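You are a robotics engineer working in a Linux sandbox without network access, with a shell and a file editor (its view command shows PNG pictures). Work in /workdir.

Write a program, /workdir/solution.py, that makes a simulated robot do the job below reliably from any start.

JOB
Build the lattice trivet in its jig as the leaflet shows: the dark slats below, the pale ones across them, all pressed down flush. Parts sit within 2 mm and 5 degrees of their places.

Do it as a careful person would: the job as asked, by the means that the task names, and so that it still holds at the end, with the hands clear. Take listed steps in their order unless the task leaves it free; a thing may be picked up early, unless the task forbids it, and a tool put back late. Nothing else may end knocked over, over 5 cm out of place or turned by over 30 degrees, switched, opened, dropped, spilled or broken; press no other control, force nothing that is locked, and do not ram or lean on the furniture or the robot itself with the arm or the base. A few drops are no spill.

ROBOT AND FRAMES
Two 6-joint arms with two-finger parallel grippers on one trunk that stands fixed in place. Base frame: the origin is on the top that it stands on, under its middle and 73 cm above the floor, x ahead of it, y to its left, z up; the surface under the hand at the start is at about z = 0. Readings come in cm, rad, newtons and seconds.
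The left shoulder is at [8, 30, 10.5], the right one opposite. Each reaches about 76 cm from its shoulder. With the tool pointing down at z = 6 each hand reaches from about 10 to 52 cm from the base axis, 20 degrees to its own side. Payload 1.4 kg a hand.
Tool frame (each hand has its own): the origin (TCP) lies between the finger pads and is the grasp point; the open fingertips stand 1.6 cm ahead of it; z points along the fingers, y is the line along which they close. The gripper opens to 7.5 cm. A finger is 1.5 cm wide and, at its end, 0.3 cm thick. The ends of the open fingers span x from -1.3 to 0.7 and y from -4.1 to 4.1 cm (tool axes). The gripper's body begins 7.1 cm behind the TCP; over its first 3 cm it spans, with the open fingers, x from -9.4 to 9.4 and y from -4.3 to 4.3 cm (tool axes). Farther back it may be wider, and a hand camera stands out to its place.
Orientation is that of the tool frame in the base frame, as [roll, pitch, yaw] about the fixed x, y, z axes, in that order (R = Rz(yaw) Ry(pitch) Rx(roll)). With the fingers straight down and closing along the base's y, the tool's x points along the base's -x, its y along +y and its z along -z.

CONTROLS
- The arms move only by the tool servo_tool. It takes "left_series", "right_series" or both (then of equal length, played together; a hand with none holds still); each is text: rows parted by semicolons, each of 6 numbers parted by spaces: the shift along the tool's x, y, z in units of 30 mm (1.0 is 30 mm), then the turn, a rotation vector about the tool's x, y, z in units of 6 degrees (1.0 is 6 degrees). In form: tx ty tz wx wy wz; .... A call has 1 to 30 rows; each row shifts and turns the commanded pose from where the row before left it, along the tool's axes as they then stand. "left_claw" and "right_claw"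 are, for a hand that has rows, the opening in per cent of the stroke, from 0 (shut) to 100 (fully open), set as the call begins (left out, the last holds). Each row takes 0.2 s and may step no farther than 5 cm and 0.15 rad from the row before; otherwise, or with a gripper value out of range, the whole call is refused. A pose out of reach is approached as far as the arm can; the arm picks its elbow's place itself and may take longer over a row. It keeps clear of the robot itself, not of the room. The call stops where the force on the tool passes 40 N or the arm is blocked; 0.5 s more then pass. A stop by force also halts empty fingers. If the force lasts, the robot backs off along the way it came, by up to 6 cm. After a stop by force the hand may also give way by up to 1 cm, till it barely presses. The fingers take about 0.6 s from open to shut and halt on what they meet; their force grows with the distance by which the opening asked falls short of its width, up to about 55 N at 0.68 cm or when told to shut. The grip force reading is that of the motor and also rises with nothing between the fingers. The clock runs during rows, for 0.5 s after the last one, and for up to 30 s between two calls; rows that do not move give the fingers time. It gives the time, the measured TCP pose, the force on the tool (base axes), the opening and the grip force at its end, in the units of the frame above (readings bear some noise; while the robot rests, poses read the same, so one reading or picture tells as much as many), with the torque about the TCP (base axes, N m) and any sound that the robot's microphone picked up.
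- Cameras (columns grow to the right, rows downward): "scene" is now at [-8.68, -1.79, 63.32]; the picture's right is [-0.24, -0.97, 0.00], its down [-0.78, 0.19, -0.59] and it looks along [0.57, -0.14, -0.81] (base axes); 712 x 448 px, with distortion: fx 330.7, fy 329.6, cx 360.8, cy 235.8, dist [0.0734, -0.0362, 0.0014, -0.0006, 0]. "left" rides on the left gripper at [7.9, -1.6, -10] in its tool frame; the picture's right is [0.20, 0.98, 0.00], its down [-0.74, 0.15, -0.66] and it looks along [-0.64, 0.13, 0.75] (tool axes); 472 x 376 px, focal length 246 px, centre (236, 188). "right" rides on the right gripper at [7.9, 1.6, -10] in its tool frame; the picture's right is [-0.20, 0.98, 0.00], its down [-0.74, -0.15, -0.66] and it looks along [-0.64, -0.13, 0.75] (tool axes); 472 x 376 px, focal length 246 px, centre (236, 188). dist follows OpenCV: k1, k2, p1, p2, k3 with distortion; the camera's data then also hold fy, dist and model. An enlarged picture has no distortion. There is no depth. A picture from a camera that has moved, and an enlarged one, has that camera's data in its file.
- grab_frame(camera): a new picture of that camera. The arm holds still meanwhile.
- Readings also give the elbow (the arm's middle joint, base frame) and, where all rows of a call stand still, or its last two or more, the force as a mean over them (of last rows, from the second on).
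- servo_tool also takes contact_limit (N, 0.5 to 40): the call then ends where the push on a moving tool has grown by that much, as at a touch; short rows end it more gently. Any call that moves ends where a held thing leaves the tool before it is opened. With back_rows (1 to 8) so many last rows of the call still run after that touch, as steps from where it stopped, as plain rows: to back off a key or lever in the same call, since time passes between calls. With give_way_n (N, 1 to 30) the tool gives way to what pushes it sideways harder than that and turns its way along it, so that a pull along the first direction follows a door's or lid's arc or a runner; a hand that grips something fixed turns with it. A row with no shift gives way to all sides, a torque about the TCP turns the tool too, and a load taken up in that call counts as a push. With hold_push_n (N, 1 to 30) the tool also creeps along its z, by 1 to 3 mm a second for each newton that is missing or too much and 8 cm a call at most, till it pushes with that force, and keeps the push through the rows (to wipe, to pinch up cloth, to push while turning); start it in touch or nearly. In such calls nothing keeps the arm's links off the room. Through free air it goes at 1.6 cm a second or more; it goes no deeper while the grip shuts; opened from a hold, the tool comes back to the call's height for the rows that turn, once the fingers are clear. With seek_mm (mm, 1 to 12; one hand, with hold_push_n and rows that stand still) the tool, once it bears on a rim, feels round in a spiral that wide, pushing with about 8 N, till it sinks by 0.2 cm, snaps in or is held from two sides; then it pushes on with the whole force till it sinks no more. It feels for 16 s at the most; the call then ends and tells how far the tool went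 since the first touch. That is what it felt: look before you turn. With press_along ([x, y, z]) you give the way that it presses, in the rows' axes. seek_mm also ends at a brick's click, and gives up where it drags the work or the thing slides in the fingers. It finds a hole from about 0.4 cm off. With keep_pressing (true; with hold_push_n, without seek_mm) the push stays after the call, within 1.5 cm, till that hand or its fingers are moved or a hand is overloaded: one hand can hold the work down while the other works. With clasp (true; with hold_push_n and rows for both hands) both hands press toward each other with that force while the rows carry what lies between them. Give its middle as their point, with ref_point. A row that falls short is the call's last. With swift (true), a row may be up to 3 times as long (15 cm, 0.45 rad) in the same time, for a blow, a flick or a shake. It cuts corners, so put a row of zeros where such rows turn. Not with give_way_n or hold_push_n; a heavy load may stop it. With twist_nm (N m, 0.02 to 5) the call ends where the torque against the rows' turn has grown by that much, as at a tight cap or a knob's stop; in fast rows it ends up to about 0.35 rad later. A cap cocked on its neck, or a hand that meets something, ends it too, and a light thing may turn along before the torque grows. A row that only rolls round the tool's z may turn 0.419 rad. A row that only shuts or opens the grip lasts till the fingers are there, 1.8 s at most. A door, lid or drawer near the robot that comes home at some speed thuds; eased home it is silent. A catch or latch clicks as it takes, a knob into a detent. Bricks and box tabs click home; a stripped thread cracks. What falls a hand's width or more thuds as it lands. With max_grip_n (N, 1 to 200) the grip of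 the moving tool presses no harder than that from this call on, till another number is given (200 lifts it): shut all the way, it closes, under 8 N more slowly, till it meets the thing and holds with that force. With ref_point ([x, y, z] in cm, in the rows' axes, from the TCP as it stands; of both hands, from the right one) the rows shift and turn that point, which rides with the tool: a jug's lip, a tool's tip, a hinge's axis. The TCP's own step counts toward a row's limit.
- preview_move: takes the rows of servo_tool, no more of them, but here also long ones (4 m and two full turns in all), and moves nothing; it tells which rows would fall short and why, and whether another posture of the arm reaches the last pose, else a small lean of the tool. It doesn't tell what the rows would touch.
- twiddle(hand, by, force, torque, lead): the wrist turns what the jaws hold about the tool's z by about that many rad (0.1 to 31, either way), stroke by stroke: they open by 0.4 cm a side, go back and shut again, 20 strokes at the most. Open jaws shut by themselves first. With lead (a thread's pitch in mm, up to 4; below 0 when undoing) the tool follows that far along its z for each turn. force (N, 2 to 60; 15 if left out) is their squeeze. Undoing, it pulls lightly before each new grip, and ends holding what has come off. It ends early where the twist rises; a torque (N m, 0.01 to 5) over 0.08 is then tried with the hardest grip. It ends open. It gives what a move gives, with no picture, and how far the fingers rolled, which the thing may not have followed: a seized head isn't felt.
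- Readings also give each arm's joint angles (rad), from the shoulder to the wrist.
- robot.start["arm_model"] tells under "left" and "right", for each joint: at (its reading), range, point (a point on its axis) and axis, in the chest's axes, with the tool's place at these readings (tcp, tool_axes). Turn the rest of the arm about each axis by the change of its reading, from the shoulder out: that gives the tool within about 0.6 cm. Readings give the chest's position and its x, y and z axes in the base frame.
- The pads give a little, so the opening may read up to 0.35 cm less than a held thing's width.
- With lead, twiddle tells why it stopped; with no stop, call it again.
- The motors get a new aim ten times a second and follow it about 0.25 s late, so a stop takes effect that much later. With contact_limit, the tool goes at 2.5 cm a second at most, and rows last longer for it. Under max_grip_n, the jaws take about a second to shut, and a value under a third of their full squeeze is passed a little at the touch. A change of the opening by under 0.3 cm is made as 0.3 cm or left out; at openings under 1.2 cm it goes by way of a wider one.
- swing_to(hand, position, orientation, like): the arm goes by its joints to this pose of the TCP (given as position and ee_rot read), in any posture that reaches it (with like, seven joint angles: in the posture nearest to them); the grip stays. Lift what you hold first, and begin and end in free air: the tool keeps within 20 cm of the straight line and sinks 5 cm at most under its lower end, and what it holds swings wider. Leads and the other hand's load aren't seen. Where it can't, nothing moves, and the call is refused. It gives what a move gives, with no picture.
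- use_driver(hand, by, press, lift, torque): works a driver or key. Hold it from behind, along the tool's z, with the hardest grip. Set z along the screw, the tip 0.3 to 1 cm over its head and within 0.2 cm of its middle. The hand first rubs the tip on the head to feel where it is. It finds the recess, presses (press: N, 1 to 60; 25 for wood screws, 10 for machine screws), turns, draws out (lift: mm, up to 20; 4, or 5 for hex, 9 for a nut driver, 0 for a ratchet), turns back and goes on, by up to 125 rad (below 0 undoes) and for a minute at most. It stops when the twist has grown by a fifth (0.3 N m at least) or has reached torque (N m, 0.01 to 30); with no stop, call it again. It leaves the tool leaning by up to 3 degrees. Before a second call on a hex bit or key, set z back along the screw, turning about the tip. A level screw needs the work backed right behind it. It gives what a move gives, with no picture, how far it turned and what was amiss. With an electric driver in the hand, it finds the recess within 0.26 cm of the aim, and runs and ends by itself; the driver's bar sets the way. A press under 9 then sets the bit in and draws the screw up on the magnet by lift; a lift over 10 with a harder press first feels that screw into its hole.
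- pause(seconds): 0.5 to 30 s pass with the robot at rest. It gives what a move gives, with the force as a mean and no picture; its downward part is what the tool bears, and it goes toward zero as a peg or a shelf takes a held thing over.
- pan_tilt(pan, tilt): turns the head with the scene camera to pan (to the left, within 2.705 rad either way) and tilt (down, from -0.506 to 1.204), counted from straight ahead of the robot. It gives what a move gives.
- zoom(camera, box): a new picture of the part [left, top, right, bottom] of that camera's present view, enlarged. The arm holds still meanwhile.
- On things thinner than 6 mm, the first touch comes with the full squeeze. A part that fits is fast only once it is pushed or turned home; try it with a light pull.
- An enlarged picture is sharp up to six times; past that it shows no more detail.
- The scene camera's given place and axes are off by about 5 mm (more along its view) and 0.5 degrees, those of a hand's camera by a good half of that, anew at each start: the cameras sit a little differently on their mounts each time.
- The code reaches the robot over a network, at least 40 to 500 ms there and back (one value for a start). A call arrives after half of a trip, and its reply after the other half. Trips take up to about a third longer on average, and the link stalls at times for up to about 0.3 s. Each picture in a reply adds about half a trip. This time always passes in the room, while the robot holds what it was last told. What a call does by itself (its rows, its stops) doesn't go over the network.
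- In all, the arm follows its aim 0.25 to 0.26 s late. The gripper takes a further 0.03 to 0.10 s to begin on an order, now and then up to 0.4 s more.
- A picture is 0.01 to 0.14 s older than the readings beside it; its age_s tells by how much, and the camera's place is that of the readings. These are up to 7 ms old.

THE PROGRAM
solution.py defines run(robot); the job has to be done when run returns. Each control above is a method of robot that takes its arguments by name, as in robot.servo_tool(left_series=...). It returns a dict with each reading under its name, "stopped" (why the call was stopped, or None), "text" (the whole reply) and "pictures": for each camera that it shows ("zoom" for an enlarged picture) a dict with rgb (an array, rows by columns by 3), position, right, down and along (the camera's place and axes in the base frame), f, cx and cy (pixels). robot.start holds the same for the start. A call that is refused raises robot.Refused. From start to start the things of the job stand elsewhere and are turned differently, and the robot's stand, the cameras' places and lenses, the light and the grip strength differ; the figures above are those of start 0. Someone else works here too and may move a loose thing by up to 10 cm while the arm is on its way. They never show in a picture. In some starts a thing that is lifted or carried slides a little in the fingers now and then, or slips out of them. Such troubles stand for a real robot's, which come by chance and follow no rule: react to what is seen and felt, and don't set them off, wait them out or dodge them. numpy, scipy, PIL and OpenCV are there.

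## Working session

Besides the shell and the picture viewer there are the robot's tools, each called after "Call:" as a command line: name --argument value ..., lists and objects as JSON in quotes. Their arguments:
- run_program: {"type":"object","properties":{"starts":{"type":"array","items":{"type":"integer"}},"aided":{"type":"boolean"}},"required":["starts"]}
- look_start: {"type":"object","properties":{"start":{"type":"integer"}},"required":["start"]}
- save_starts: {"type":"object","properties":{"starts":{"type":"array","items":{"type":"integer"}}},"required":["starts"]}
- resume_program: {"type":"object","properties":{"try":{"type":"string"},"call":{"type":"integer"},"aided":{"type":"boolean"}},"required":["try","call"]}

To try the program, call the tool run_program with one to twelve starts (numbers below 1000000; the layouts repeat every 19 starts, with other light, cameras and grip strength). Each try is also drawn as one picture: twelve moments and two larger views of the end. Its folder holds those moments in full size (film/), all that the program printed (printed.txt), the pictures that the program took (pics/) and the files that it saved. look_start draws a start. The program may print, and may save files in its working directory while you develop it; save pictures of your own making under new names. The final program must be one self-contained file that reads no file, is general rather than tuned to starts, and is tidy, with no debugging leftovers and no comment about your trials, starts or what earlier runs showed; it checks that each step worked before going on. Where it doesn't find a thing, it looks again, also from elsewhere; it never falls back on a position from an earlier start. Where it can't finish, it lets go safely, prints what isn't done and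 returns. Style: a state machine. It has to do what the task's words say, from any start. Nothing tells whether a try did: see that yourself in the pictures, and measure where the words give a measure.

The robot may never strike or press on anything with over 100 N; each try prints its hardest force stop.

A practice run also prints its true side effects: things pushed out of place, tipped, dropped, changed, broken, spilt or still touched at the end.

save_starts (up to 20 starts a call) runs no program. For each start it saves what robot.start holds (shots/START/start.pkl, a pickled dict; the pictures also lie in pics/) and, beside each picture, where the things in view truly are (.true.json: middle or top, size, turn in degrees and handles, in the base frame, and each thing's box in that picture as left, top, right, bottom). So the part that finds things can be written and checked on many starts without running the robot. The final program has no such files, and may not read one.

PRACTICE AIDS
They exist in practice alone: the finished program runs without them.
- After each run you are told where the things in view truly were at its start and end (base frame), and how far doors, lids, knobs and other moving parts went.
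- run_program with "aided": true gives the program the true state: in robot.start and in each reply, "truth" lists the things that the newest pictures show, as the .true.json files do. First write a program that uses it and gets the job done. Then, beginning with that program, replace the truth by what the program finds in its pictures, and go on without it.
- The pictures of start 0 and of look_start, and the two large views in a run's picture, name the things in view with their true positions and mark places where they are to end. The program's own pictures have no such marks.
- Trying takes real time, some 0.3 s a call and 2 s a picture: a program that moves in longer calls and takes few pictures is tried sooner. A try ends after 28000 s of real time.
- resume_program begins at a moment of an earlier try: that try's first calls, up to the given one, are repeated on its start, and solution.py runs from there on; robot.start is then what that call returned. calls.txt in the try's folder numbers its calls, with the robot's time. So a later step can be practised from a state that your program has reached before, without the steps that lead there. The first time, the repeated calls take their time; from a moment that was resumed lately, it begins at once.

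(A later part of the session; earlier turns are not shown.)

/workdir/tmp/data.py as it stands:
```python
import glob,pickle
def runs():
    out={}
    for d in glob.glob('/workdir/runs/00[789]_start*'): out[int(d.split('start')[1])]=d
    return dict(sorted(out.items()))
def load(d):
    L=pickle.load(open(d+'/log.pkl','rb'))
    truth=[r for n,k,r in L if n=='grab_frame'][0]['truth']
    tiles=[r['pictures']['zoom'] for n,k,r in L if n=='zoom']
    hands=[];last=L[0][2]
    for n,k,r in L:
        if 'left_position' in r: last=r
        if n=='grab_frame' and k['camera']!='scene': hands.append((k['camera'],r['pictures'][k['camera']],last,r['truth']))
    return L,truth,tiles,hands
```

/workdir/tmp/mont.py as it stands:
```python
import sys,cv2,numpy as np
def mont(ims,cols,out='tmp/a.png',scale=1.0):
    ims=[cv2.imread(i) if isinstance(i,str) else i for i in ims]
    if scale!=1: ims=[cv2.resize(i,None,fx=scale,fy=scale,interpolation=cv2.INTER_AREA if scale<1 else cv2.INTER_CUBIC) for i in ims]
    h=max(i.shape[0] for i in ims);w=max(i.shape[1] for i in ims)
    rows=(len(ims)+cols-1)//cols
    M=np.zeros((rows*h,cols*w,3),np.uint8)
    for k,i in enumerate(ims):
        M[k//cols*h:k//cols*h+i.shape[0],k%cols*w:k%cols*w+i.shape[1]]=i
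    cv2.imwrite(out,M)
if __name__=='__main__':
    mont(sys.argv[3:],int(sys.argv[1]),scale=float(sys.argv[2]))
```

View /workdir/tmp/b.png

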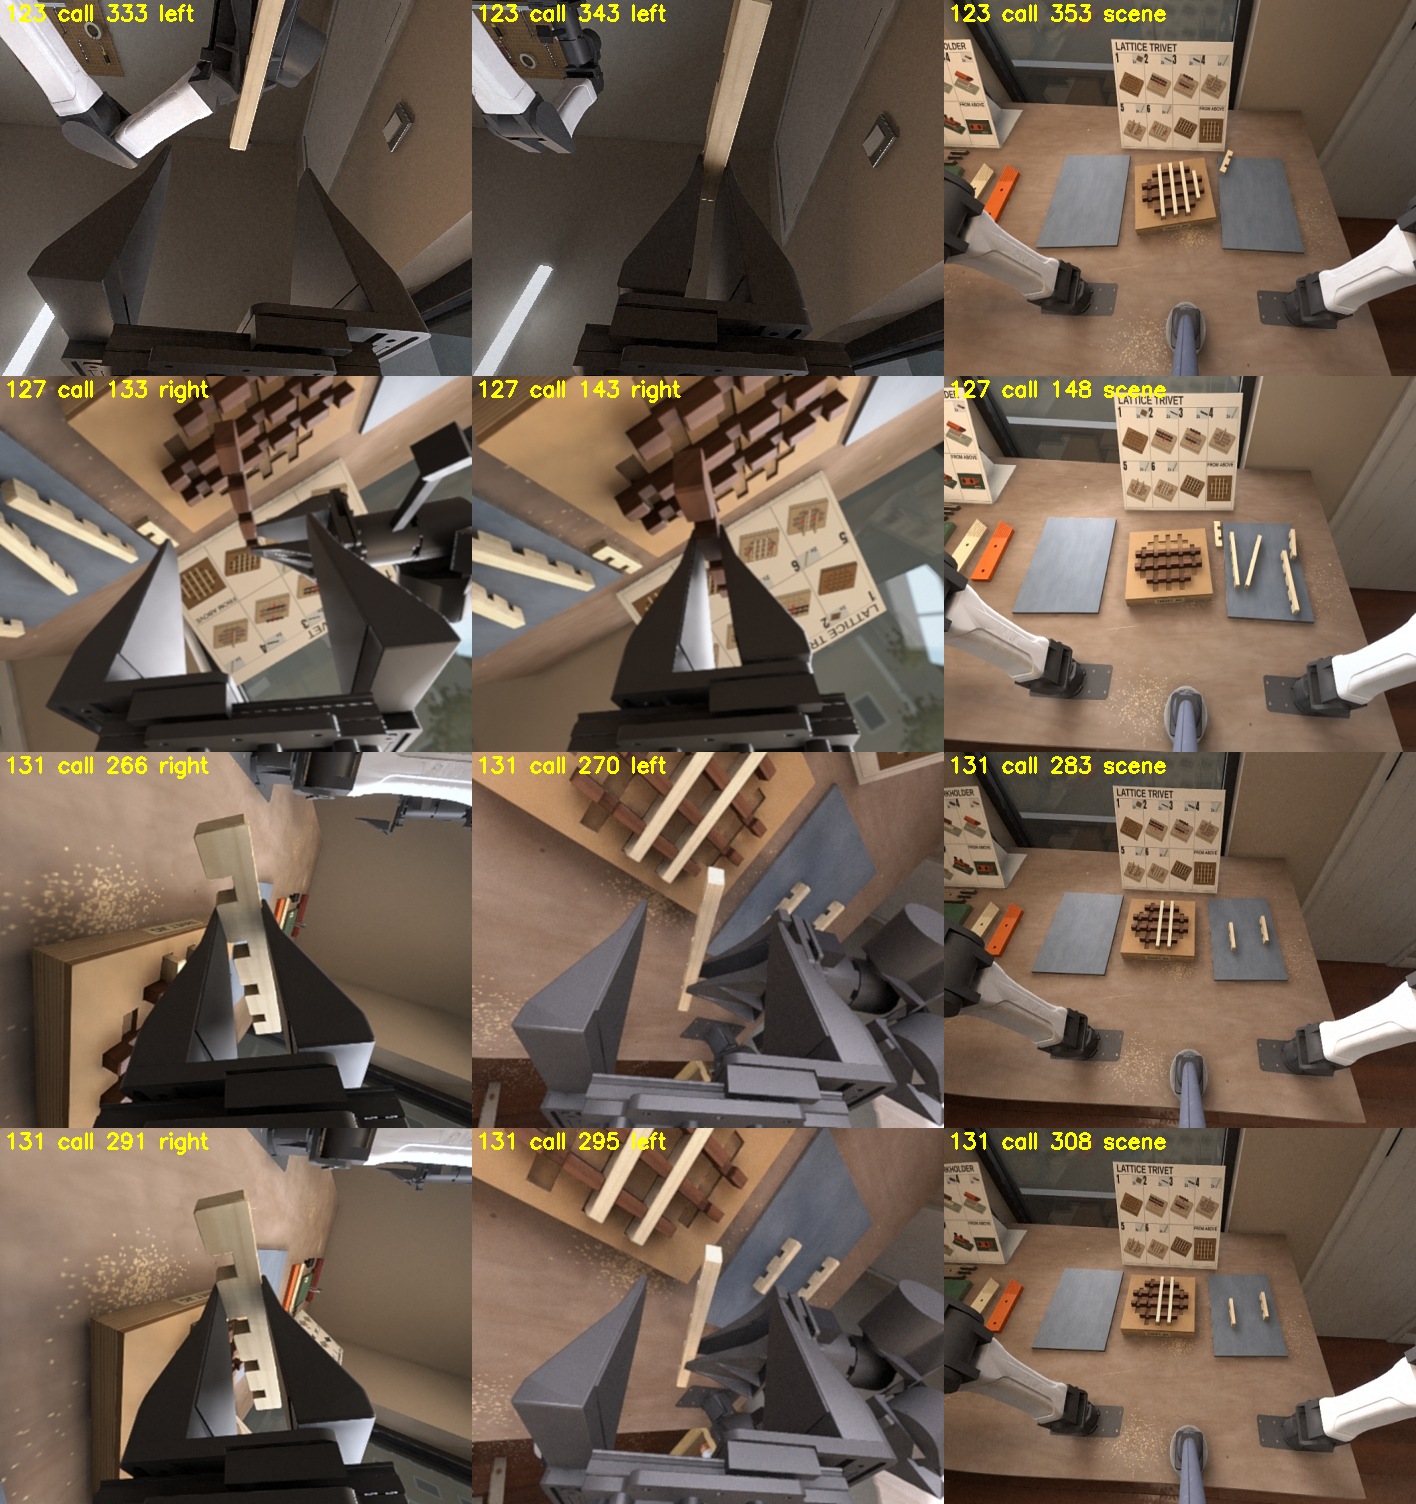

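Call:
run_program --starts '[148,167,186,151,170,140,159,150,134,135,136,137]' --aided false

```text
start 148: the program ran to its end; ended at 877 s after 479 calls; force stops 0; side effects: none; picture: runs/028_start148/film.png
truly, at the start (base frame, cm): trivet jig middle [37.6, 10.8, 2.0], turned -5.0 degrees; long walnut slat middle [36.4, 50.8, 1.9], turned 146.0 degrees; long walnut slat middle [30.7, 26.4, 2.0], turned 9.0 degrees; short walnut slat middle [28.8, 36.6, 2.0], turned 176.0 degrees; short walnut slat middle [43.7, 34.0, 2.0], turned -8.0 degrees; long maple slat middle [39.0, -9.9, 1.8], turned -150.0 degrees; long maple slat middle [34.5, -23.5, 2.0], turned 1.0 degrees; long maple slat middle [33.7, -28.3, 2.0], turned 0.0 degrees; short maple slat middle [32.9, -18.7, 2.0], turned -1.0 degrees; short maple slat middle [38.1, -36.6, 1.9], turned 82.0 degrees; dark slat board middle [35.1, 37.5, 0.5], turned -88.0 degrees; pale slat board middle [34.5, -23.5, 0.5], turned -90.0 degrees; trivet leaflet middle [62.7, 8.1, 13.3], turned -90.0 degrees; orange featherboard middle [33.4, 66.0, 0.7], turned 1.0 degrees
truly, at the end (base frame, cm): trivet jig middle [37.6, 10.7, 2.0], turned -5.0 degrees; long walnut slat middle [37.4, 8.7, 4.5], turned 175.0 degrees; long walnut slat middle [37.7, 12.7, 4.5], turned -5.0 degrees; short walnut slat middle [38.1, 16.6, 4.5], turned 175.0 degrees; short walnut slat middle [37.0, 4.7, 4.5], turned -5.0 degrees; long maple slat middle [37.5, 10.7, 4.5], turned 85.0 degrees; long maple slat middle [41.5, 10.3, 4.5], turned 85.0 degrees; long maple slat middle [33.6, 11.0, 4.5], turned 85.0 degrees; short maple slat middle [29.6, 11.4, 4.5], turned 85.0 degrees; short maple slat middle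 [45.5, 10.0, 4.5], turned -95.0 degrees; orange featherboard middle [33.4, 66.0, 0.7], turned 1.0 degrees; new featherboard middle [33.4, 75.5, 0.7], turned -4.0 degrees; dark slat board middle [35.1, 37.5, 0.5], turned -88.0 degrees
Setback: the long pale slat does not sit flush.
Setback: a short dark slat does not sit in its place.
Setback: the fingers did not close on the short dark slat as they should.
Setback: the fingers did not close on the short dark slat as they should.
The trivet is built.

start 167: the program ran to its end; ended at 760 s after 435 calls; force stops 0; side effects: none; picture: runs/028_start167/film.png
truly, at the start (base frame, cm): trivet jig middle [37.6, 10.8, 2.0], turned -5.0 degrees; long walnut slat middle [36.4, 50.8, 1.9], turned 146.0 degrees; long walnut slat middle [30.7, 26.4, 2.0], turned 9.0 degrees; short walnut slat middle [28.8, 36.6, 2.0], turned 176.0 degrees; short walnut slat middle [43.7, 34.0, 2.0], turned -8.0 degrees; long maple slat middle [39.0, -9.9, 1.8], turned -150.0 degrees; long maple slat middle [34.5, -23.5, 2.0], turned 1.0 degrees; long maple slat middle [33.7, -28.3, 2.0], turned 0.0 degrees; short maple slat middle [32.9, -18.7, 2.0], turned -1.0 degrees; short maple slat middle [38.1, -36.6, 1.9], turned 82.0 degrees; dark slat board middle [35.1, 37.5, 0.5], turned -88.0 degrees; pale slat board middle [34.5, -23.5, 0.5], turned -90.0 degrees; trivet leaflet middle [62.7, 8.1, 13.3], turned -90.0 degrees; orange featherboard middle [33.4, 66.0, 0.7], turned 1.0 degrees
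truly, at the end (base frame, cm): trivet jig middle [37.6, 10.8, 2.0], turned -5.0 degrees; long walnut slat middle [37.4, 8.8, 4.5], turned 175.0 degrees; long walnut slat middle [37.7, 12.8, 4.5], turned -5.0 degrees; short walnut slat middle [38.1, 16.8, 4.5], turned 175.0 degrees; short walnut slat middle [37.1, 4.8, 4.5], turned -5.0 degrees; long maple slat middle [37.6, 10.8, 4.5], turned -95.0 degrees; long maple slat middle [41.5, 10.5, 4.5], turned 85.0 degrees; long maple slat middle [33.6, 11.2, 4.5], turned 85.0 degrees; short maple slat middle [29.6, 11.5, 4.5], turned 85.0 degrees; short maple slat middle [45.5, 10.1, 4.5], turned -95.0 degrees; orange featherboard middle [33.4, 66.0, 0.7], turned 1.0 degrees; new featherboard middle [33.4, 75.5, 0.7], turned -4.0 degrees; dark slat board middle [35.1, 37.5, 0.5], turned -88.0 degrees
Setback: the long pale slat does not sit flush.
Setback: a short dark slat does not sit in its place.
Setback: the fingers did not close on the short dark slat as they should.
The trivet is built.

start 186: the program ran to its end; ended at 849 s after 485 calls; force stops 0; side effects: none; picture: runs/028_start186/film.png
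truly, at the start (base frame, cm): trivet jig middle [37.6, 10.8, 2.0], turned -5.0 degrees; long walnut slat middle [36.4, 50.8, 1.9], turned 146.0 degrees; long walnut slat middle [30.7, 26.4, 2.0], turned 9.0 degrees; short walnut slat middle [28.8, 36.6, 2.0], turned 176.0 degrees; short walnut slat middle [43.7, 34.0, 2.0], turned -8.0 degrees; long maple slat middle [39.0, -9.9, 1.8], turned -150.0 degrees; long maple slat middle [34.5, -23.5, 2.0], turned 1.0 degrees; long maple slat middle [33.7, -28.3, 2.0], turned 0.0 degrees; short maple slat middle [32.9, -18.7, 2.0], turned -1.0 degrees; short maple slat middle [38.1, -36.6, 1.9], turned 82.0 degrees; dark slat board middle [35.1, 37.5, 0.5], turned -88.0 degrees; pale slat board middle [34.5, -23.5, 0.5], turned -90.0 degrees; trivet leaflet middle [62.7, 8.1, 13.3], turned -90.0 degrees; orange featherboard middle [33.4, 66.0, 0.7], turned 1.0 degrees
truly, at the end (base frame, cm): trivet jig middle [37.6, 10.8, 2.0], turned -5.0 degrees; long walnut slat middle [37.4, 8.8, 4.5], turned 175.0 degrees; long walnut slat middle [37.7, 12.8, 4.5], turned -5.0 degrees; short walnut slat middle [38.1, 16.8, 4.5], turned 175.0 degrees; short walnut slat middle [37.0, 4.8, 4.5], turned -5.0 degrees; long maple slat middle [37.5, 10.8, 4.5], turned 85.0 degrees; long maple slat middle [33.6, 11.1, 4.5], turned 85.0 degrees; long maple slat middle [41.5, 10.4, 4.5], turned 85.0 degrees; short maple slat middle [29.6, 11.4, 4.5], turned 85.0 degrees; short maple slat middle [45.5, 10.2, 4.5], turned -95.0 degrees; orange featherboard middle [33.4, 66.0, 0.7], turned 1.0 degrees; new featherboard middle [33.4, 75.5, 0.7], turned -4.0 degrees; dark slat board middle [35.1, 37.5, 0.5], turned -88.0 degrees
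Setback: the long pale slat does not sit flush.
Setback: a short dark slat does not sit in its place.
Setback: the fingers did not close on the short dark slat as they should.
Setback: the short pale slat does not sit flush.
The trivet is built.

start 151: the program ran to its end; ended at 706 s after 410 calls; force stops 0; side effects: none; picture: runs/028_start151/film.png
truly, at the start (base frame, cm): trivet jig middle [31.1, 12.2, 2.0], turned -116.0 degrees; long walnut slat middle [27.5, 45.5, 2.0], turned -2.0 degrees; long walnut slat middle [28.5, 33.8, 2.0], turned 0.0 degrees; short walnut slat middle [36.7, 39.2, 2.0], turned 165.0 degrees; short walnut slat middle [33.5, 54.7, 2.0], turned -171.0 degrees; long maple slat middle [30.3, -8.9, 2.0], turned 2.0 degrees; long maple slat middle [25.4, -13.3, 2.0], turned -172.0 degrees; long maple slat middle [22.2, -22.9, 2.0], turned 174.0 degrees; short maple slat middle [38.7, -22.7, 2.0], turned 18.0 degrees; short maple slat middle [27.1, -28.1, 2.0], turned -2.0 degrees; pale slat board middle [29.5, -18.5, 0.5], turned -90.0 degrees; dark slat board middle [29.5, 42.5, 0.5], turned -90.0 degrees; trivet leaflet middle [57.5, 12.0, 13.3], turned -90.0 degrees; orange featherboard middle [28.4, 71.0, 0.7], turned 1.0 degrees
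truly, at the end (base frame, cm): trivet jig middle [31.1, 12.2, 2.0], turned -116.0 degrees; long walnut slat middle [32.9, 11.2, 4.5], turned -116.0 degrees; long walnut slat middle [29.3, 13.0, 4.5], turned -116.0 degrees; short walnut slat middle [25.7, 14.8, 4.5], turned 64.0 degrees; short walnut slat middle [36.5, 9.5, 4.5], turned 64.0 degrees; long maple slat middle [31.1, 12.2, 4.5], turned -26.0 degrees; long maple slat middle [29.3, 8.6, 4.5], turned 154.0 degrees; long maple slat middle [32.9, 15.7, 4.5], turned -26.0 degrees; short maple slat middle [34.6, 19.3, 4.5], turned 154.0 degrees; short maple slat middle [27.5, 5.0, 4.5], turned -26.0 degrees; orange featherboard middle [28.4, 71.0, 0.7], turned 1.0 degrees; dark slat board middle [29.5, 42.5, 0.5], turned -90.0 degrees; new featherboard middle [28.4, 80.5, 0.7], turned -4.0 degrees
The trivet is built.

start 170: the program ran to its end; ended at 899 s after 443 calls; force stops 0; side effects: none; picture: runs/028_start170/film.png
truly, at the start (base frame, cm): trivet jig middle [31.1, 12.2, 2.0], turned -116.0 degrees; long walnut slat middle [27.5, 45.5, 2.0], turned -2.0 degrees; long walnut slat middle [28.5, 33.8, 2.0], turned 0.0 degrees; short walnut slat middle [36.7, 39.2, 2.0], turned 165.0 degrees; short walnut slat middle [33.5, 54.7, 2.0], turned -171.0 degrees; long maple slat middle [30.3, -8.9, 2.0], turned 2.0 degrees; long maple slat middle [25.4, -13.3, 2.0], turned -172.0 degrees; long maple slat middle [22.2, -22.9, 2.0], turned 174.0 degrees; short maple slat middle [38.7, -22.7, 2.0], turned 18.0 degrees; short maple slat middle [27.1, -28.1, 2.0], turned -2.0 degrees; pale slat board middle [29.5, -18.5, 0.5], turned -90.0 degrees; dark slat board middle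 [29.5, 42.5, 0.5], turned -90.0 degrees; trivet leaflet middle [57.5, 12.0, 13.3], turned -90.0 degrees; orange featherboard middle [28.4, 71.0, 0.7], turned 1.0 degrees
truly, at the end (base frame, cm): trivet jig middle [31.1, 12.2, 2.0], turned -116.0 degrees; long walnut slat middle [32.8, 11.3, 4.5], turned -116.0 degrees; long walnut slat middle [29.3, 13.1, 4.5], turned -116.0 degrees; short walnut slat middle [25.7, 14.9, 4.5], turned 64.0 degrees; short walnut slat middle [36.4, 9.5, 4.5], turned 64.0 degrees; long maple slat middle [31.0, 12.2, 4.5], turned -26.0 degrees; long maple slat middle [29.3, 8.6, 4.5], turned 154.0 degrees; long maple slat middle [32.8, 15.8, 4.5], turned -26.0 degrees; short maple slat middle [34.6, 19.3, 4.5], turned -27.0 degrees; short maple slat middle [27.5, 5.0, 4.5], turned -26.0 degrees; orange featherboard middle [28.4, 71.0, 0.7], turned 1.0 degrees; dark slat board middle [29.5, 42.5, 0.5], turned -90.0 degrees
Setback: the long pale slat does not sit flush.
Setback: a short dark slat does not sit in its place.
Setback: the fingers did not close on the short dark slat as they should.
The trivet is built.

start 140: the program ran to its end; ended at 727 s after 342 calls; force stops 0; side effects: none; picture: runs/028_start140/film.png
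truly, at the start (base frame, cm): trivet jig middle [33.5, 11.6, 2.0], turned 23.0 degrees; long walnut slat middle [32.1, 54.0, 2.0], turned 57.0 degrees; long walnut slat middle [38.5, 33.8, 2.0], turned 0.0 degrees; short walnut slat middle [32.5, 38.5, 2.0], turned 1.0 degrees; short walnut slat middle [46.5, 53.2, 2.0], turned -14.0 degrees; long maple slat middle [36.6, -7.6, 2.0], turned 175.0 degrees; long maple slat middle [39.5, -18.5, 2.0], turned 1.0 degrees; long maple slat middle [38.7, -23.3, 2.0], turned 0.0 degrees; short maple slat middle [37.9, -13.7, 2.0], turned -1.0 degrees; short maple slat middle [31.6, -31.8, 1.1], turned 0.0 degrees; pale slat board middle [39.5, -18.5, 0.5], turned -90.0 degrees; dark slat board middle [39.5, 42.5, 0.5], turned -90.0 degrees; trivet leaflet middle [67.5, 12.7, 13.3], turned -92.0 degrees; orange featherboard middle [38.4, 71.0, 0.7], turned 1.0 degrees
truly, at the end (base frame, cm): trivet jig middle [33.5, 11.6, 2.0], turned 23.0 degrees; long walnut slat middle [34.2, 9.8, 4.5], turned 23.0 degrees; long walnut slat middle [32.6, 13.5, 4.5], turned 23.0 degrees; short walnut slat middle [31.1, 17.1, 4.5], turned 23.0 degrees; short walnut slat middle [35.8, 6.1, 4.5], turned 23.0 degrees; long maple slat middle [33.4, 11.6, 4.5], turned 113.0 degrees; long maple slat middle [37.1, 13.2, 4.5], turned 113.0 degrees; long maple slat middle [29.8, 10.0, 4.5], turned 113.0 degrees; short maple slat middle [40.8, 14.8, 4.5], turned 114.0 degrees; short maple slat middle [26.1, 8.5, 4.5], turned 113.0 degrees; orange featherboard middle [38.4, 71.0, 0.7], turned 1.0 degrees; dark slat board middle [39.5, 42.5, 0.5], turned -90.0 degrees; new featherboard middle [38.4, 80.5, 0.7], turned -4.0 degrees
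The trivet is built.

start 159: the program ran to its end; ended at 724 s after 345 calls; force stops 0; side effects: none; picture: runs/028_start159/film.png
truly, at the start (base frame, cm): trivet jig middle [33.5, 11.6, 2.0], turned 23.0 degrees; long walnut slat middle [38.5, 33.8, 2.0], turned 0.0 degrees; short walnut slat middle [32.5, 38.5, 2.0], turned 1.0 degrees; short walnut slat middle [46.5, 53.2, 2.0], turned -14.0 degrees; long maple slat middle [36.6, -7.6, 2.0], turned 175.0 degrees; long maple slat middle [39.5, -18.5, 2.0], turned 1.0 degrees; long maple slat middle [38.7, -23.3, 2.0], turned 0.0 degrees; short maple slat middle [37.9, -13.7, 2.0], turned -1.0 degrees; short maple slat middle [31.6, -31.8, 1.1], turned 0.0 degrees; pale slat board middle [39.5, -18.5, 0.5], turned -90.0 degrees; dark slat board middle [39.5, 42.5, 0.5], turned -90.0 degrees; trivet leaflet middle [67.5, 12.7, 13.3], turned -92.0 degrees; orange featherboard middle [38.4, 71.0, 0.7], turned 1.0 degrees
truly, at the end (base frame, cm): trivet jig middle [33.5, 11.6, 2.0], turned 23.0 degrees; long walnut slat middle [34.2, 9.8, 4.5], turned 23.0 degrees; long walnut slat middle [32.7, 13.4, 4.5], turned 23.0 degrees; short walnut slat middle [31.1, 17.1, 4.5], turned 23.0 degrees; short walnut slat middle [35.8, 6.1, 4.5], turned 23.0 degrees; long maple slat middle [33.4, 11.6, 4.5], turned 113.0 degrees; long maple slat middle [37.1, 13.2, 4.5], turned 114.0 degrees; long maple slat middle [29.8, 10.0, 4.5], turned 113.0 degrees; short maple slat middle [40.8, 14.8, 4.5], turned -66.0 degrees; short maple slat middle [26.1, 8.4, 4.5], turned 113.0 degrees; orange featherboard middle [38.4, 71.0, 0.7], turned 1.0 degrees; dark slat board middle [39.5, 42.5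, 0.5], turned -90.0 degrees; new featherboard middle [38.4, 80.5, 0.7], turned -4.0 degrees
The trivet is built.

start 150: the program ran to its end; ended at 599 s after 328 calls; force stops 0; side effects: none; picture: runs/028_start150/film.png
truly, at the start (base frame, cm): trivet jig middle [40.0, 12.0, 2.0], turned -90.0 degrees; long walnut slat middle [48.0, 55.1, 2.0], turned -123.0 degrees; long walnut slat middle [44.8, 32.7, 2.0], turned -3.0 degrees; short walnut slat middle [37.7, 41.7, 2.0], turned 178.0 degrees; long maple slat middle [34.3, -5.1, 0.6], turned 176.0 degrees; long maple slat middle [47.2, -18.4, 2.0], turned 1.0 degrees; long maple slat middle [39.6, -24.7, 2.0], turned 3.0 degrees; short maple slat middle [38.3, -15.2, 2.0], turned 2.0 degrees; short maple slat middle [41.4, -27.5, 2.0], turned 180.0 degrees; pale slat board middle [40.1, -19.9, 0.5], turned -87.0 degrees; dark slat board middle [39.5, 42.5, 0.5], turned -90.0 degrees; trivet leaflet middle [68.0, 10.2, 13.3], turned -90.0 degrees; orange featherboard middle [38.4, 71.0, 0.7], turned 1.0 degrees
truly, at the end (base frame, cm): trivet jig middle [40.0, 12.0, 2.0], turned -90.0 degrees; long walnut slat middle [42.0, 12.0, 4.5], turned 90.0 degrees; long walnut slat middle [38.0, 12.0, 4.5], turned -90.0 degrees; short walnut slat middle [34.0, 12.0, 4.5], turned 90.0 degrees; short walnut slat middle [46.0, 12.0, 4.5], turned 90.0 degrees; long maple slat middle [40.0, 16.0, 4.5], turned 0.0 degrees; long maple slat middle [39.9, 12.0, 4.5], turned 0.0 degrees; long maple slat middle [39.9, 8.0, 4.5], turned 0.0 degrees; short maple slat middle [40.0, 20.0, 4.5], turned 180.0 degrees; short maple slat middle [40.0, 4.0, 4.5], turned 180.0 degrees; orange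 featherboard middle [38.4, 71.0, 0.7], turned 1.0 degrees; new featherboard middle [38.4, 80.5, 0.7], turned -4.0 degrees
The trivet is built.

start 134: the program ran to its end; ended at 859 s after 446 calls; force stops 0; side effects: none; picture: runs/028_start134/film.png
truly, at the start (base frame, cm): trivet jig middle [35.0, 2.0, 2.0], turned -90.0 degrees; long walnut slat middle [44.1, 34.5, 2.0], turned -85.0 degrees; long walnut slat middle [26.9, 17.0, 0.6], turned 1.0 degrees; short walnut slat middle [31.3, 29.7, 2.0], turned -11.0 degrees; short walnut slat middle [26.9, 41.4, 2.0], turned 131.0 degrees; long maple slat middle [39.1, -15.7, 2.0], turned -164.0 degrees; long maple slat middle [33.0, -26.6, 2.0], turned -2.0 degrees; long maple slat middle [31.9, -31.3, 2.0], turned -3.0 degrees; short maple slat middle [31.6, -21.7, 2.0], turned -4.0 degrees; short maple slat middle [30.4, -40.2, 0.6], turned 176.0 degrees; dark slat board middle [33.2, 33.2, 0.5], turned -80.0 degrees; pale slat board middle [33.0, -26.6, 0.5], turned -93.0 degrees; orange featherboard middle [33.4, 61.0, 0.7], turned 1.0 degrees; trivet leaflet middle [62.5, 2.0, 13.3], turned -90.0 degrees; new featherboard middle [33.4, 70.5, 0.7], turned -4.0 degrees
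truly, at the end (base frame, cm): trivet jig middle [35.0, 2.0, 2.0], turned -90.0 degrees; long walnut slat middle [33.0, 2.0, 4.5], turned -90.0 degrees; long walnut slat middle [37.0, 2.0, 4.5], turned -90.0 degrees; short walnut slat middle [29.0, 1.9, 4.5], turned -90.0 degrees; short walnut slat middle [41.0, 2.0, 4.5], turned 90.0 degrees; long maple slat middle [35.0, 6.0, 4.5], turned -180.0 degrees; long maple slat middle [34.9, -2.0, 4.5], turned 0.0 degrees; long maple slat middle [35.0, 2.0, 4.5], turned 0.0 degrees; short maple slat middle [34.9, -6.0, 4.5], turned 0.0 degrees; short maple slat middle [35.0, 10.0, 4.5], turned 0.0 degrees; orange featherboard middle [33.4, 61.0, 0.7], turned 1.0 degrees; new featherboard middle [33.4, 70.5, 0.7], turned -4.0 degrees; dark slat board middle [33.2, 33.2, 0.5], turned -80.0 degrees
Setback: the long dark slat is not where it was.
Setback: a short dark slat does not sit in its place.
The trivet is built.

start 135: the program ran to its end; ended at 790 s after 408 calls; force stops 0; side effects: none; picture: runs/028_start135/film.png
truly, at the start (base frame, cm): trivet jig middle [35.5, 11.3, 2.0], turned -76.0 degrees; long walnut slat middle [40.6, 46.8, 2.0], turned 11.0 degrees; long walnut slat middle [37.2, 33.7, 2.0], turned -7.0 degrees; short walnut slat middle [39.2, 37.0, 2.0], turned 166.0 degrees; short walnut slat middle [36.2, 56.9, 0.6], turned -6.0 degrees; long maple slat middle [40.3, -9.5, 2.0], turned 0.0 degrees; long maple slat middle [39.1, -19.1, 2.0], turned -1.0 degrees; long maple slat middle [38.2, -23.9, 2.0], turned -2.0 degrees; short maple slat middle [37.7, -14.2, 2.0], turned -3.0 degrees; short maple slat middle [36.7, -32.1, 1.9], turned -140.0 degrees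; pale slat board middle [39.1, -19.1, 0.5], turned -92.0 degrees; dark slat board middle [39.2, 42.2, 0.5], turned -97.0 degrees; trivet leaflet middle [67.5, 12.0, 13.3], turned -90.0 degrees; orange featherboard middle [38.4, 71.0, 0.7], turned 1.0 degrees
truly, at the end (base frame, cm): trivet jig middle [35.5, 11.3, 2.0], turned -76.0 degrees; long walnut slat middle [37.4, 11.7, 4.5], turned -76.0 degrees; long walnut slat middle [33.5, 10.8, 4.5], turned -76.0 degrees; short walnut slat middle [29.6, 9.9, 4.5], turned 104.0 degrees; short walnut slat middle [41.3, 12.7, 4.5], turned -76.0 degrees; long maple slat middle [34.5, 15.2, 4.5], turned 14.0 degrees; long maple slat middle [36.4, 7.4, 4.5], turned 14.0 degrees; long maple slat middle [35.4, 11.3, 4.5], turned 14.0 degrees; short maple slat middle [37.4, 3.5, 4.5], turned 14.0 degrees; short maple slat middle [33.5, 19.0, 4.5], turned 14.0 degrees; orange featherboard middle [38.4, 71.0, 0.7], turned 1.0 degrees; new featherboard middle [38.4, 80.5, 0.7], turned -4.0 degrees; dark slat board middle [39.2, 42.2, 0.5], turned -97.0 degrees
Setback: the long dark slat does not sit flush.
The trivet is built.

start 136: the program ran to its end; ended at 553 s after 330 calls; force stops 0; side effects: none; picture: runs/028_start136/film.png
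truly, at the start (base frame, cm): trivet jig middle [34.5, -7.1, 2.0], turned 92.0 degrees; long walnut slat middle [32.9, 24.9, 2.0], turned 1.0 degrees; long walnut slat middle [32.3, 19.6, 2.0], turned -169.0 degrees; short walnut slat middle [45.0, 33.1, 2.0], turned -88.0 degrees; short walnut slat middle [33.9, 30.5, 2.0], turned -16.0 degrees; long maple slat middle [40.7, -26.6, 2.0], turned 1.0 degrees; long maple slat middle [39.7, -36.2, 2.0], turned 0.0 degrees; long maple slat middle [33.8, -41.1, 2.0], turned 0.0 degrees; short maple slat middle [38.2, -31.4, 2.0], turned -2.0 degrees; short maple slat middle [40.5, -49.0, 2.0], turned -85.0 degrees; pale slat board middle [39.7, -36.2, 0.5], turned -91.0 degrees; dark slat board middle [35.1, 22.0, 0.5], turned -87.0 degrees; orange featherboard middle [38.4, 51.0, 0.7], turned 1.0 degrees; new featherboard middle [38.4, 60.5, 0.7], turned -4.0 degrees; trivet leaflet middle [66.7, -6.0, 13.3], turned -90.0 degrees
truly, at the end (base frame, cm): trivet jig middle [34.5, -7.1, 2.0], turned 92.0 degrees; long walnut slat middle [32.5, -7.2, 4.5], turned -88.0 degrees; long walnut slat middle [36.5, -7.1, 4.5], turned 92.0 degrees; short walnut slat middle [40.5, -6.9, 4.5], turned 92.0 degrees; short walnut slat middle [28.5, -7.4, 4.5], turned -88.0 degrees; long maple slat middle [34.3, -3.2, 4.5], turned 2.0 degrees; long maple slat middle [34.6, -11.2, 4.5], turned 2.0 degrees; long maple slat middle [34.5, -7.2, 4.5], turned 2.0 degrees; short maple slat middle [34.8, -15.1, 4.5], turned 2.0 degrees; short maple slat middle [34.1, 0.8, 4.5], turned 2.0 degrees; black star knob middle [28.5, 70.5, 1.4], turned 90.0 degrees; new featherboard middle [38.4, 60.5, 0.7], turned -4.0 degrees; orange featherboard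 middle [38.4, 51.0, 0.7], turned 1.0 degrees; pale slat board middle [39.7, -36.2, 0.5], turned -91.0 degrees
The trivet is built.

start 137: the program ran to its end; ended at 810 s after 378 calls; force stops 0; side effects: none; picture: runs/028_start137/film.png
truly, at the start (base frame, cm): trivet jig middle [38.0, 4.1, 2.0], turned -90.0 degrees; long walnut slat middle [36.7, 36.3, 2.0], turned -2.0 degrees; long walnut slat middle [47.1, 26.7, 2.0], turned -4.0 degrees; short walnut slat middle [32.3, 26.8, 2.0], turned -104.0 degrees; short walnut slat middle [47.7, 30.6, 2.0], turned 2.0 degrees; long maple slat middle [38.3, -16.8, 2.0], turned 6.0 degrees; long maple slat middle [38.1, -27.7, 2.0], turned -1.0 degrees; long maple slat middle [37.2, -32.4, 2.0], turned -2.0 degrees; short maple slat middle [38.0, -23.1, 2.0], turned -3.0 degrees; short maple slat middle [32.9, -39.2, 2.0], turned -151.0 degrees; dark slat board middle [38.6, 33.3, 0.5], turned -90.0 degrees; pale slat board middle [38.1, -27.7, 0.5], turned -92.0 degrees; orange featherboard middle [38.4, 61.0, 0.7], turned 1.0 degrees; trivet leaflet middle [66.0, 1.2, 13.3], turned -92.0 degrees; new featherboard middle [38.4, 70.5, 0.7], turned -4.0 degrees
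truly, at the end (base frame, cm): trivet jig middle [38.0, 4.1, 2.0], turned -90.0 degrees; long walnut slat middle [36.0, 4.1, 4.5], turned -90.0 degrees; long walnut slat middle [40.0, 4.0, 4.5], turned -90.0 degrees; short walnut slat middle [32.0, 4.1, 4.5], turned -90.0 degrees; short walnut slat middle [44.0, 4.1, 4.5], turned -90.0 degrees; long maple slat middle [37.9, 0.1, 4.5], turned 0.0 degrees; long maple slat middle [38.0, 8.1, 4.5], turned 0.0 degrees; long maple slat middle [38.0, 4.1, 4.5], turned 0.0 degrees; short maple slat middle [38.0, 12.0, 4.5], turned 0.0 degrees; short maple slat middle [37.9, -3.9, 4.5], turned 180.0 degrees; orange featherboard middle [38.4, 61.0, 0.7], turned 1.0 degrees; new featherboard middle [38.4, 70.5, 0.7], turned -4.0 degrees
Setback: the long pale slat is not where it was.
Setback: the right arm was stopped (stopped in row 6 (right hand): the held thing left the tool; the commanded pose is now the measured one).
The trivet is built.
```

```bash
cd /workdir; python3 tmp/att.py 026_start110 022_start64 026_start64 021_start53 022_start72 023_start91 021_start56 020_start45| grep -E "start| l p " | cut -c1-200; cat tmp/dev.py | head -30; python3 - <<'EOF'
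import pickle
L=pickle.load(open('/workdir/runs/026_start110/log.pkl','rb'))
for i in (162,172,175,176):
    print(i,L[i][0],[(t['name'],t.get('centre'),{k:v for k,v in t.items() if k not in('name','centre','box','size','boxes')}) for t in L[i][2].get('truth',[]) if 'slat' in t['name'] and abs(t['centre'][1]-10.8)<9][:6])
EOF
```

```text
026_start110
 147 l l p a0 g-4.5 z(+0.17) |+0.16 +0.06>+0.04 +0.01 z0.34 V4 0.79 -0.42 z0.89,1.17 T:the long pale slat does not sit flush T:a short dark slat does not sit in its place
 187 l l p a0 g-4.3 z(+0.05) lay_down
 295 l l p a0 g+4.5 z(-0.05) |+0.02 +0.05>-0.05 +0.01 z-0.09 V4 0.79 +0.00 z-0.03,-0.02
 329 r l p a0 g-4.5 z(+0.17) |-0.09 -0.01>-0.16 +0.01 z0.11 V6 0.75 +0.00 z-0.02,-0.03
 359 r l p a0 g-4.6 z(+0.41) |-0.01 -0.01>-0.26 -0.02 z0.02 V5 0.74 +0.00 z-0.03,-0.04
022_start64
 158 l l p a0 g+4.5 z(-0.17) |-0.05 -0.03>-0.08 -0.04 z0.39 V4 0.78 +0.32 z1.13,0.64 T:the long pale slat does not sit flush T:a short dark slat does not sit in its place
 201 l l p a0 g+4.5 z(-0.05) lay_down
 246 l l p a0 g+4.5 z(-0.05) |+0.01 -0.06>+0.02 +0.01 z-0.10 V4 0.81 +0.00 z-0.06,-0.17
 271 r l p a0 g-4.5 z(+0.17) |-0.05 -0.02>-0.14 +0.02 z0.07 V5 0.73 -0.00 z-0.03,-0.02
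 301 r l p a0 g-4.5 z(+0.05) lay_down
 315 l l p a0 g+4.5 z(-0.17) |-0.03 -0.06>-0.01 -0.05 z-0.11 V6 0.77 +0.01 z-0.03,-0.10
026_start64
 148 l l p a0 g+4.5 z(-0.17) |-0.10 -0.03>-0.08 -0.01 z-0.15 V4 0.80 +0.00 z-0.06,-0.14
 186 r l p a0 g-4.5 z(+0.17) |-0.06 +0.01>-0.12 +0.02 z0.06 V5 0.76 -0.00 z-0.03,-0.02
 209 r l p a0 g-4.5 z(+0.05) lay_down
 223 l l p a0 g+4.5 z(-0.17) |-0.02 -0.05>+0.00 -0.04 z-0.07 V6 0.77 +0.01 z-0.03,-0.13
021_start53
 152 l l p a0 g-4.5 z(+0.17) T:ot close on the long pale slat as they should
 178 l l p a0 g-4.3 z(+0.05) T:the long pale slat is not where it was
 199 l l p a0 g-4.5 z(+0.05) |-0.07 -0.03>-0.00 -0.01 z0.17 V4 0.80 +0.00 z-0.05,-0.02
 225 r l p a0 g-4.5 z(+0.17) |-0.09 -0.06>-0.13 +0.06 z-0.01 V6 0.79 +0.00 z-0.01,-0.10
 256 r l p a0 g-4.6 z(+0.41) |-0.06 +0.00>-0.19 +0.01 z-0.08 V5 0.79 +0.00 z0.02,-0.01
022_start72
 153 l l p a0 g-4.5 z(+0.17) |-0.04 +0.04>+0.16 +0.02 z-0.15 V4 0.76 -0.00 z-0.11,-0.04
 186 r l p a0 g-4.5 z(+0.17) T:the long pale slat is not where it was
 204 r l p a0 g-4.5 z(+0.17) |-0.04 -0.04>-0.05 +0.00 z-0.07 V6 0.80 +0.00 z-0.02,-0.08
 238 r l p a0 g-4.5 z(+0.41) |-0.07 -0.08>-0.16 -0.02 z-0.05 V5 0.82 +0.41 z0.20,0.58 T:the long pale slat does not sit flush
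 264 l l p a0 g-4.5 z(+0.17) |-0.06 +0.03>-0.11 -0.00 z0.09 V5 0.78 -0.00 z-0.02,-0.01
023_start91
 165 l l p a0 g-4.5 z(+0.17) lay_down
 191 l l p a0 g+4.5 z(-0.17) |+0.01 -0.04>+0.01 +0.01 z-0.07 V4 0.79 +0.00 z-0.13,-0.06
 215 r l p a0 g-4.5 z(+0.17) |-0.13 -0.05>-0.15 +0.01 z0.07 V6 0.76 -0.00 z0.01,0.01
 246 r l p a0 g-4.6 z(+0.41) |-0.09 -0.03>-0.27 -0.01 z0.00 V5 0.75 +0.00 z-0.04,-0.06
021_start56
 167 l l p a0 g-4.5 z(+0.05) |-0.00 +0.01>+0.01 +0.08 z0.03 V4 0.82 +0.00 z-0.01,-0.08
 193 r l p a0 g-4.5 z(+0.05) |-0.08 -0.04>-0.06 -0.07 z0.07 V5 0.81 +0.01 z-0.03,0.01
 222 r l p a0 g+0.5 z(+0.09) lay_down
 237 l l p a0 g-4.5 z(+0.17) lay_down
 255 l l p a0 g-4.5 z(+0.05) lay_down
 269 l l p a0 g-4.5 z(+0.05) |-0.04 +0.03>-0.05 +0.06 z-0.16 V6 0.81 +0.01 z-0.01,-0.08
020_start45
 150 l l p a0 g+4.5 z(-0.17) |-0.05 +0.04>-0.03 -0.06 z0.11 V4 0.78 +0.00 z-0.03,-0.09
 178 r l p a0 g-4.5 z(+0.17) |-0.01 -0.08>-0.10 +0.01 z0.08 V5 0.76 -0.00 z-0.04,-0.03
 212 r l p a0 g-4.5 z(+0.05) lay_down
 226 l l p a0 g+4.5 z(-0.17) T:the long pale slat is not where it was
 246 l l p a0 g+4.5 z(-0.17) T:the long pale slat is not where it was
 264 l l p a0 g+4.4 z(-0.05) |-0.02 -0.06>-0.04 -0.06 z-0.13 V6 0.79 +0.00 z-0.00,-0.05
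import glob,sys,pickle,time
sys.path.insert(0,'/workdir/tmp')
for _f in sorted(glob.glob('/workdir/src/[0-8]*.py')): exec(compile(open(_f).read(),_f,'exec'))
from mont import mont
import data
np.set_printoptions(precision=2,suppress=True,linewidth=200)
KIND={'long walnut slat':LONG_DARK,'short walnut slat':SHORT_DARK,'long maple slat':LONG_PALE,'short maple slat':SHORT_PALE}
def draw(view,things,scale=2,im=None,occl=True):
    if im is None: im=cv2.resize(np.clip(view.rgb,0,255).astype(np.uint8)[...,::-1],None,fx=scale,fy=scale,interpolation=cv2.INTER_CUBIC)
    for t in things:
        l=view.outline(t.shape,t.pose,[o for o in things if o is not t] if occl else [])
        for p,c in zip(l.pixels,l.cues):
            col=(0,255,0) if c[1] else (255,0,0) if c[0] else (0,255,255) if c[2] else (255,0,255)
            cv2.circle(im,tuple(np.round(((p+.5)*scale-.5)*16).astype(int)),14,col,-1,cv2.LINE_AA,4)
    return im
def vd(A,B):
    d=to_vector(inv(A)@B); d[3:]/=DEG; return d
def world(l):
    W=pickle.load(open('/workdir/tmp/worlds.pkl','rb'))
    T=[Thing(globals()[n],p) for n,p in W[l][0]]
    return T[0].pose,[t for t in T if not isinstance(t.shape,Slat)],[t for t in T if isinstance(t.shape,Slat)]
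def topdown(things,text='',k=3.2,extra=()):
    im=np.full((int(66*k),int(130*k),3),225,np.uint8)
    P=lambda X:np.c_[(68-X[:,1])*k,(64-X[:,0])*k]
    for t in FIXTURES+list(things):
        for b in t.shape.boxes:
            c=apply(t.pose,np.array(list(itertools.product(*b.T))))
            col={'robot':(90,90,90),'jig':(90,190,220),'board':(190,160,130),'leaflet':(255,255,255),'dark':(20,40,100),'pale':(0,150,0)}.get(t.shape.look,(0,0,0))
            if isinstance(t.shape,Slat) and attitude(t.pose): col=(0,0,255) if attitude(t.pose)%2 else (255,0,255)
            cv2.fillConvexPoly(im,cv2.convexHull((P(c)*16).astype(np.int32)),col,cv2.LINE_AA,4)
162 grab_frame [('long walnut slat', [37.4, 8.8, 4.5], {'yaw': 175.0, 'tilt': 0, 'foot_top_z': [3.4, 5.6]}), ('long walnut slat', [37.7, 12.8, 4.5], {'yaw': -5.0, 'tilt': 0, 'foot_top_z': [3.4, 5.6]}), ('short walnut slat', [38.1, 16.8, 4.5], {'yaw': 175.0, 'tilt': 0, 'foot_top_z': [3.4, 5.6]}), ('short walnut slat', [37.0, 4.8, 4.5], {'yaw': -5.0, 'tilt': 0, 'foot_top_z': [3.4, 5.6]}), ('long maple slat', [37.7, 11.0, 7.2], {'yaw': 86.0, 'tilt': 2, 'foot_top_z': [5.9, 8.5]})]
172 grab_frame [('long walnut slat', [37.4, 8.8, 4.5], {'yaw': 175.0, 'tilt': 0, 'foot_top_z': [3.4, 5.6]}), ('long walnut slat', [37.7, 12.8, 4.5], {'yaw': -5.0, 'tilt': 0, 'foot_top_z': [3.4, 5.6]}), ('short walnut slat', [38.1, 16.8, 4.5], {'yaw': 175.0, 'tilt': 0, 'foot_top_z': [3.4, 5.6]}), ('short walnut slat', [37.0, 4.4, 4.5], {'yaw': -5.0, 'tilt': 42, 'foot_top_z': [3.3, 5.8]}), ('long maple slat', [37.5, 10.8, 5.1], {'yaw': 85.0, 'tilt': 2, 'foot_top_z': [3.7, 6.5]})]
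175 servo_tool [('long walnut slat', [37.4, 8.8, 4.5], {'yaw': 175.0, 'tilt': 0, 'foot_top_z': [3.4, 5.6]}), ('long walnut slat', [37.7, 12.8, 4.5], {'yaw': -5.0, 'tilt': 0, 'foot_top_z': [3.4, 5.6]}), ('short walnut slat', [38.1, 16.8, 4.5], {'yaw': 175.0, 'tilt': 0, 'foot_top_z': [3.4, 5.6]}), ('short walnut slat', [37.0, 4.4, 4.6], {'yaw': -5.0, 'tilt': 42, 'foot_top_z': [3.3, 5.8]}), ('long maple slat', [37.5, 10.8, 4.9], {'yaw': 85.0, 'tilt': 4, 'foot_top_z': [3.3, 6.6]})]
176 servo_tool [('long walnut slat', [37.4, 8.8, 4.5], {'yaw': 175.0, 'tilt': 0, 'foot_top_z': [3.4, 5.6]}), ('long walnut slat', [37.7, 12.8, 4.5], {'yaw': -5.0, 'tilt': 0, 'foot_top_z': [3.4, 5.6]}), ('short walnut slat', [38.1, 16.8, 4.5], {'yaw': 175.0, 'tilt': 0, 'foot_top_z': [3.4, 5.6]}), ('short walnut slat', [37.0, 4.4, 4.6], {'yaw': -5.0, 'tilt': 42, 'foot_top_z': [3.3, 5.8]}), ('long maple slat', [37.5, 10.8, 4.9], {'yaw': 85.0, 'tilt': 4, 'foot_top_z': [3.3, 6.6]})]
```

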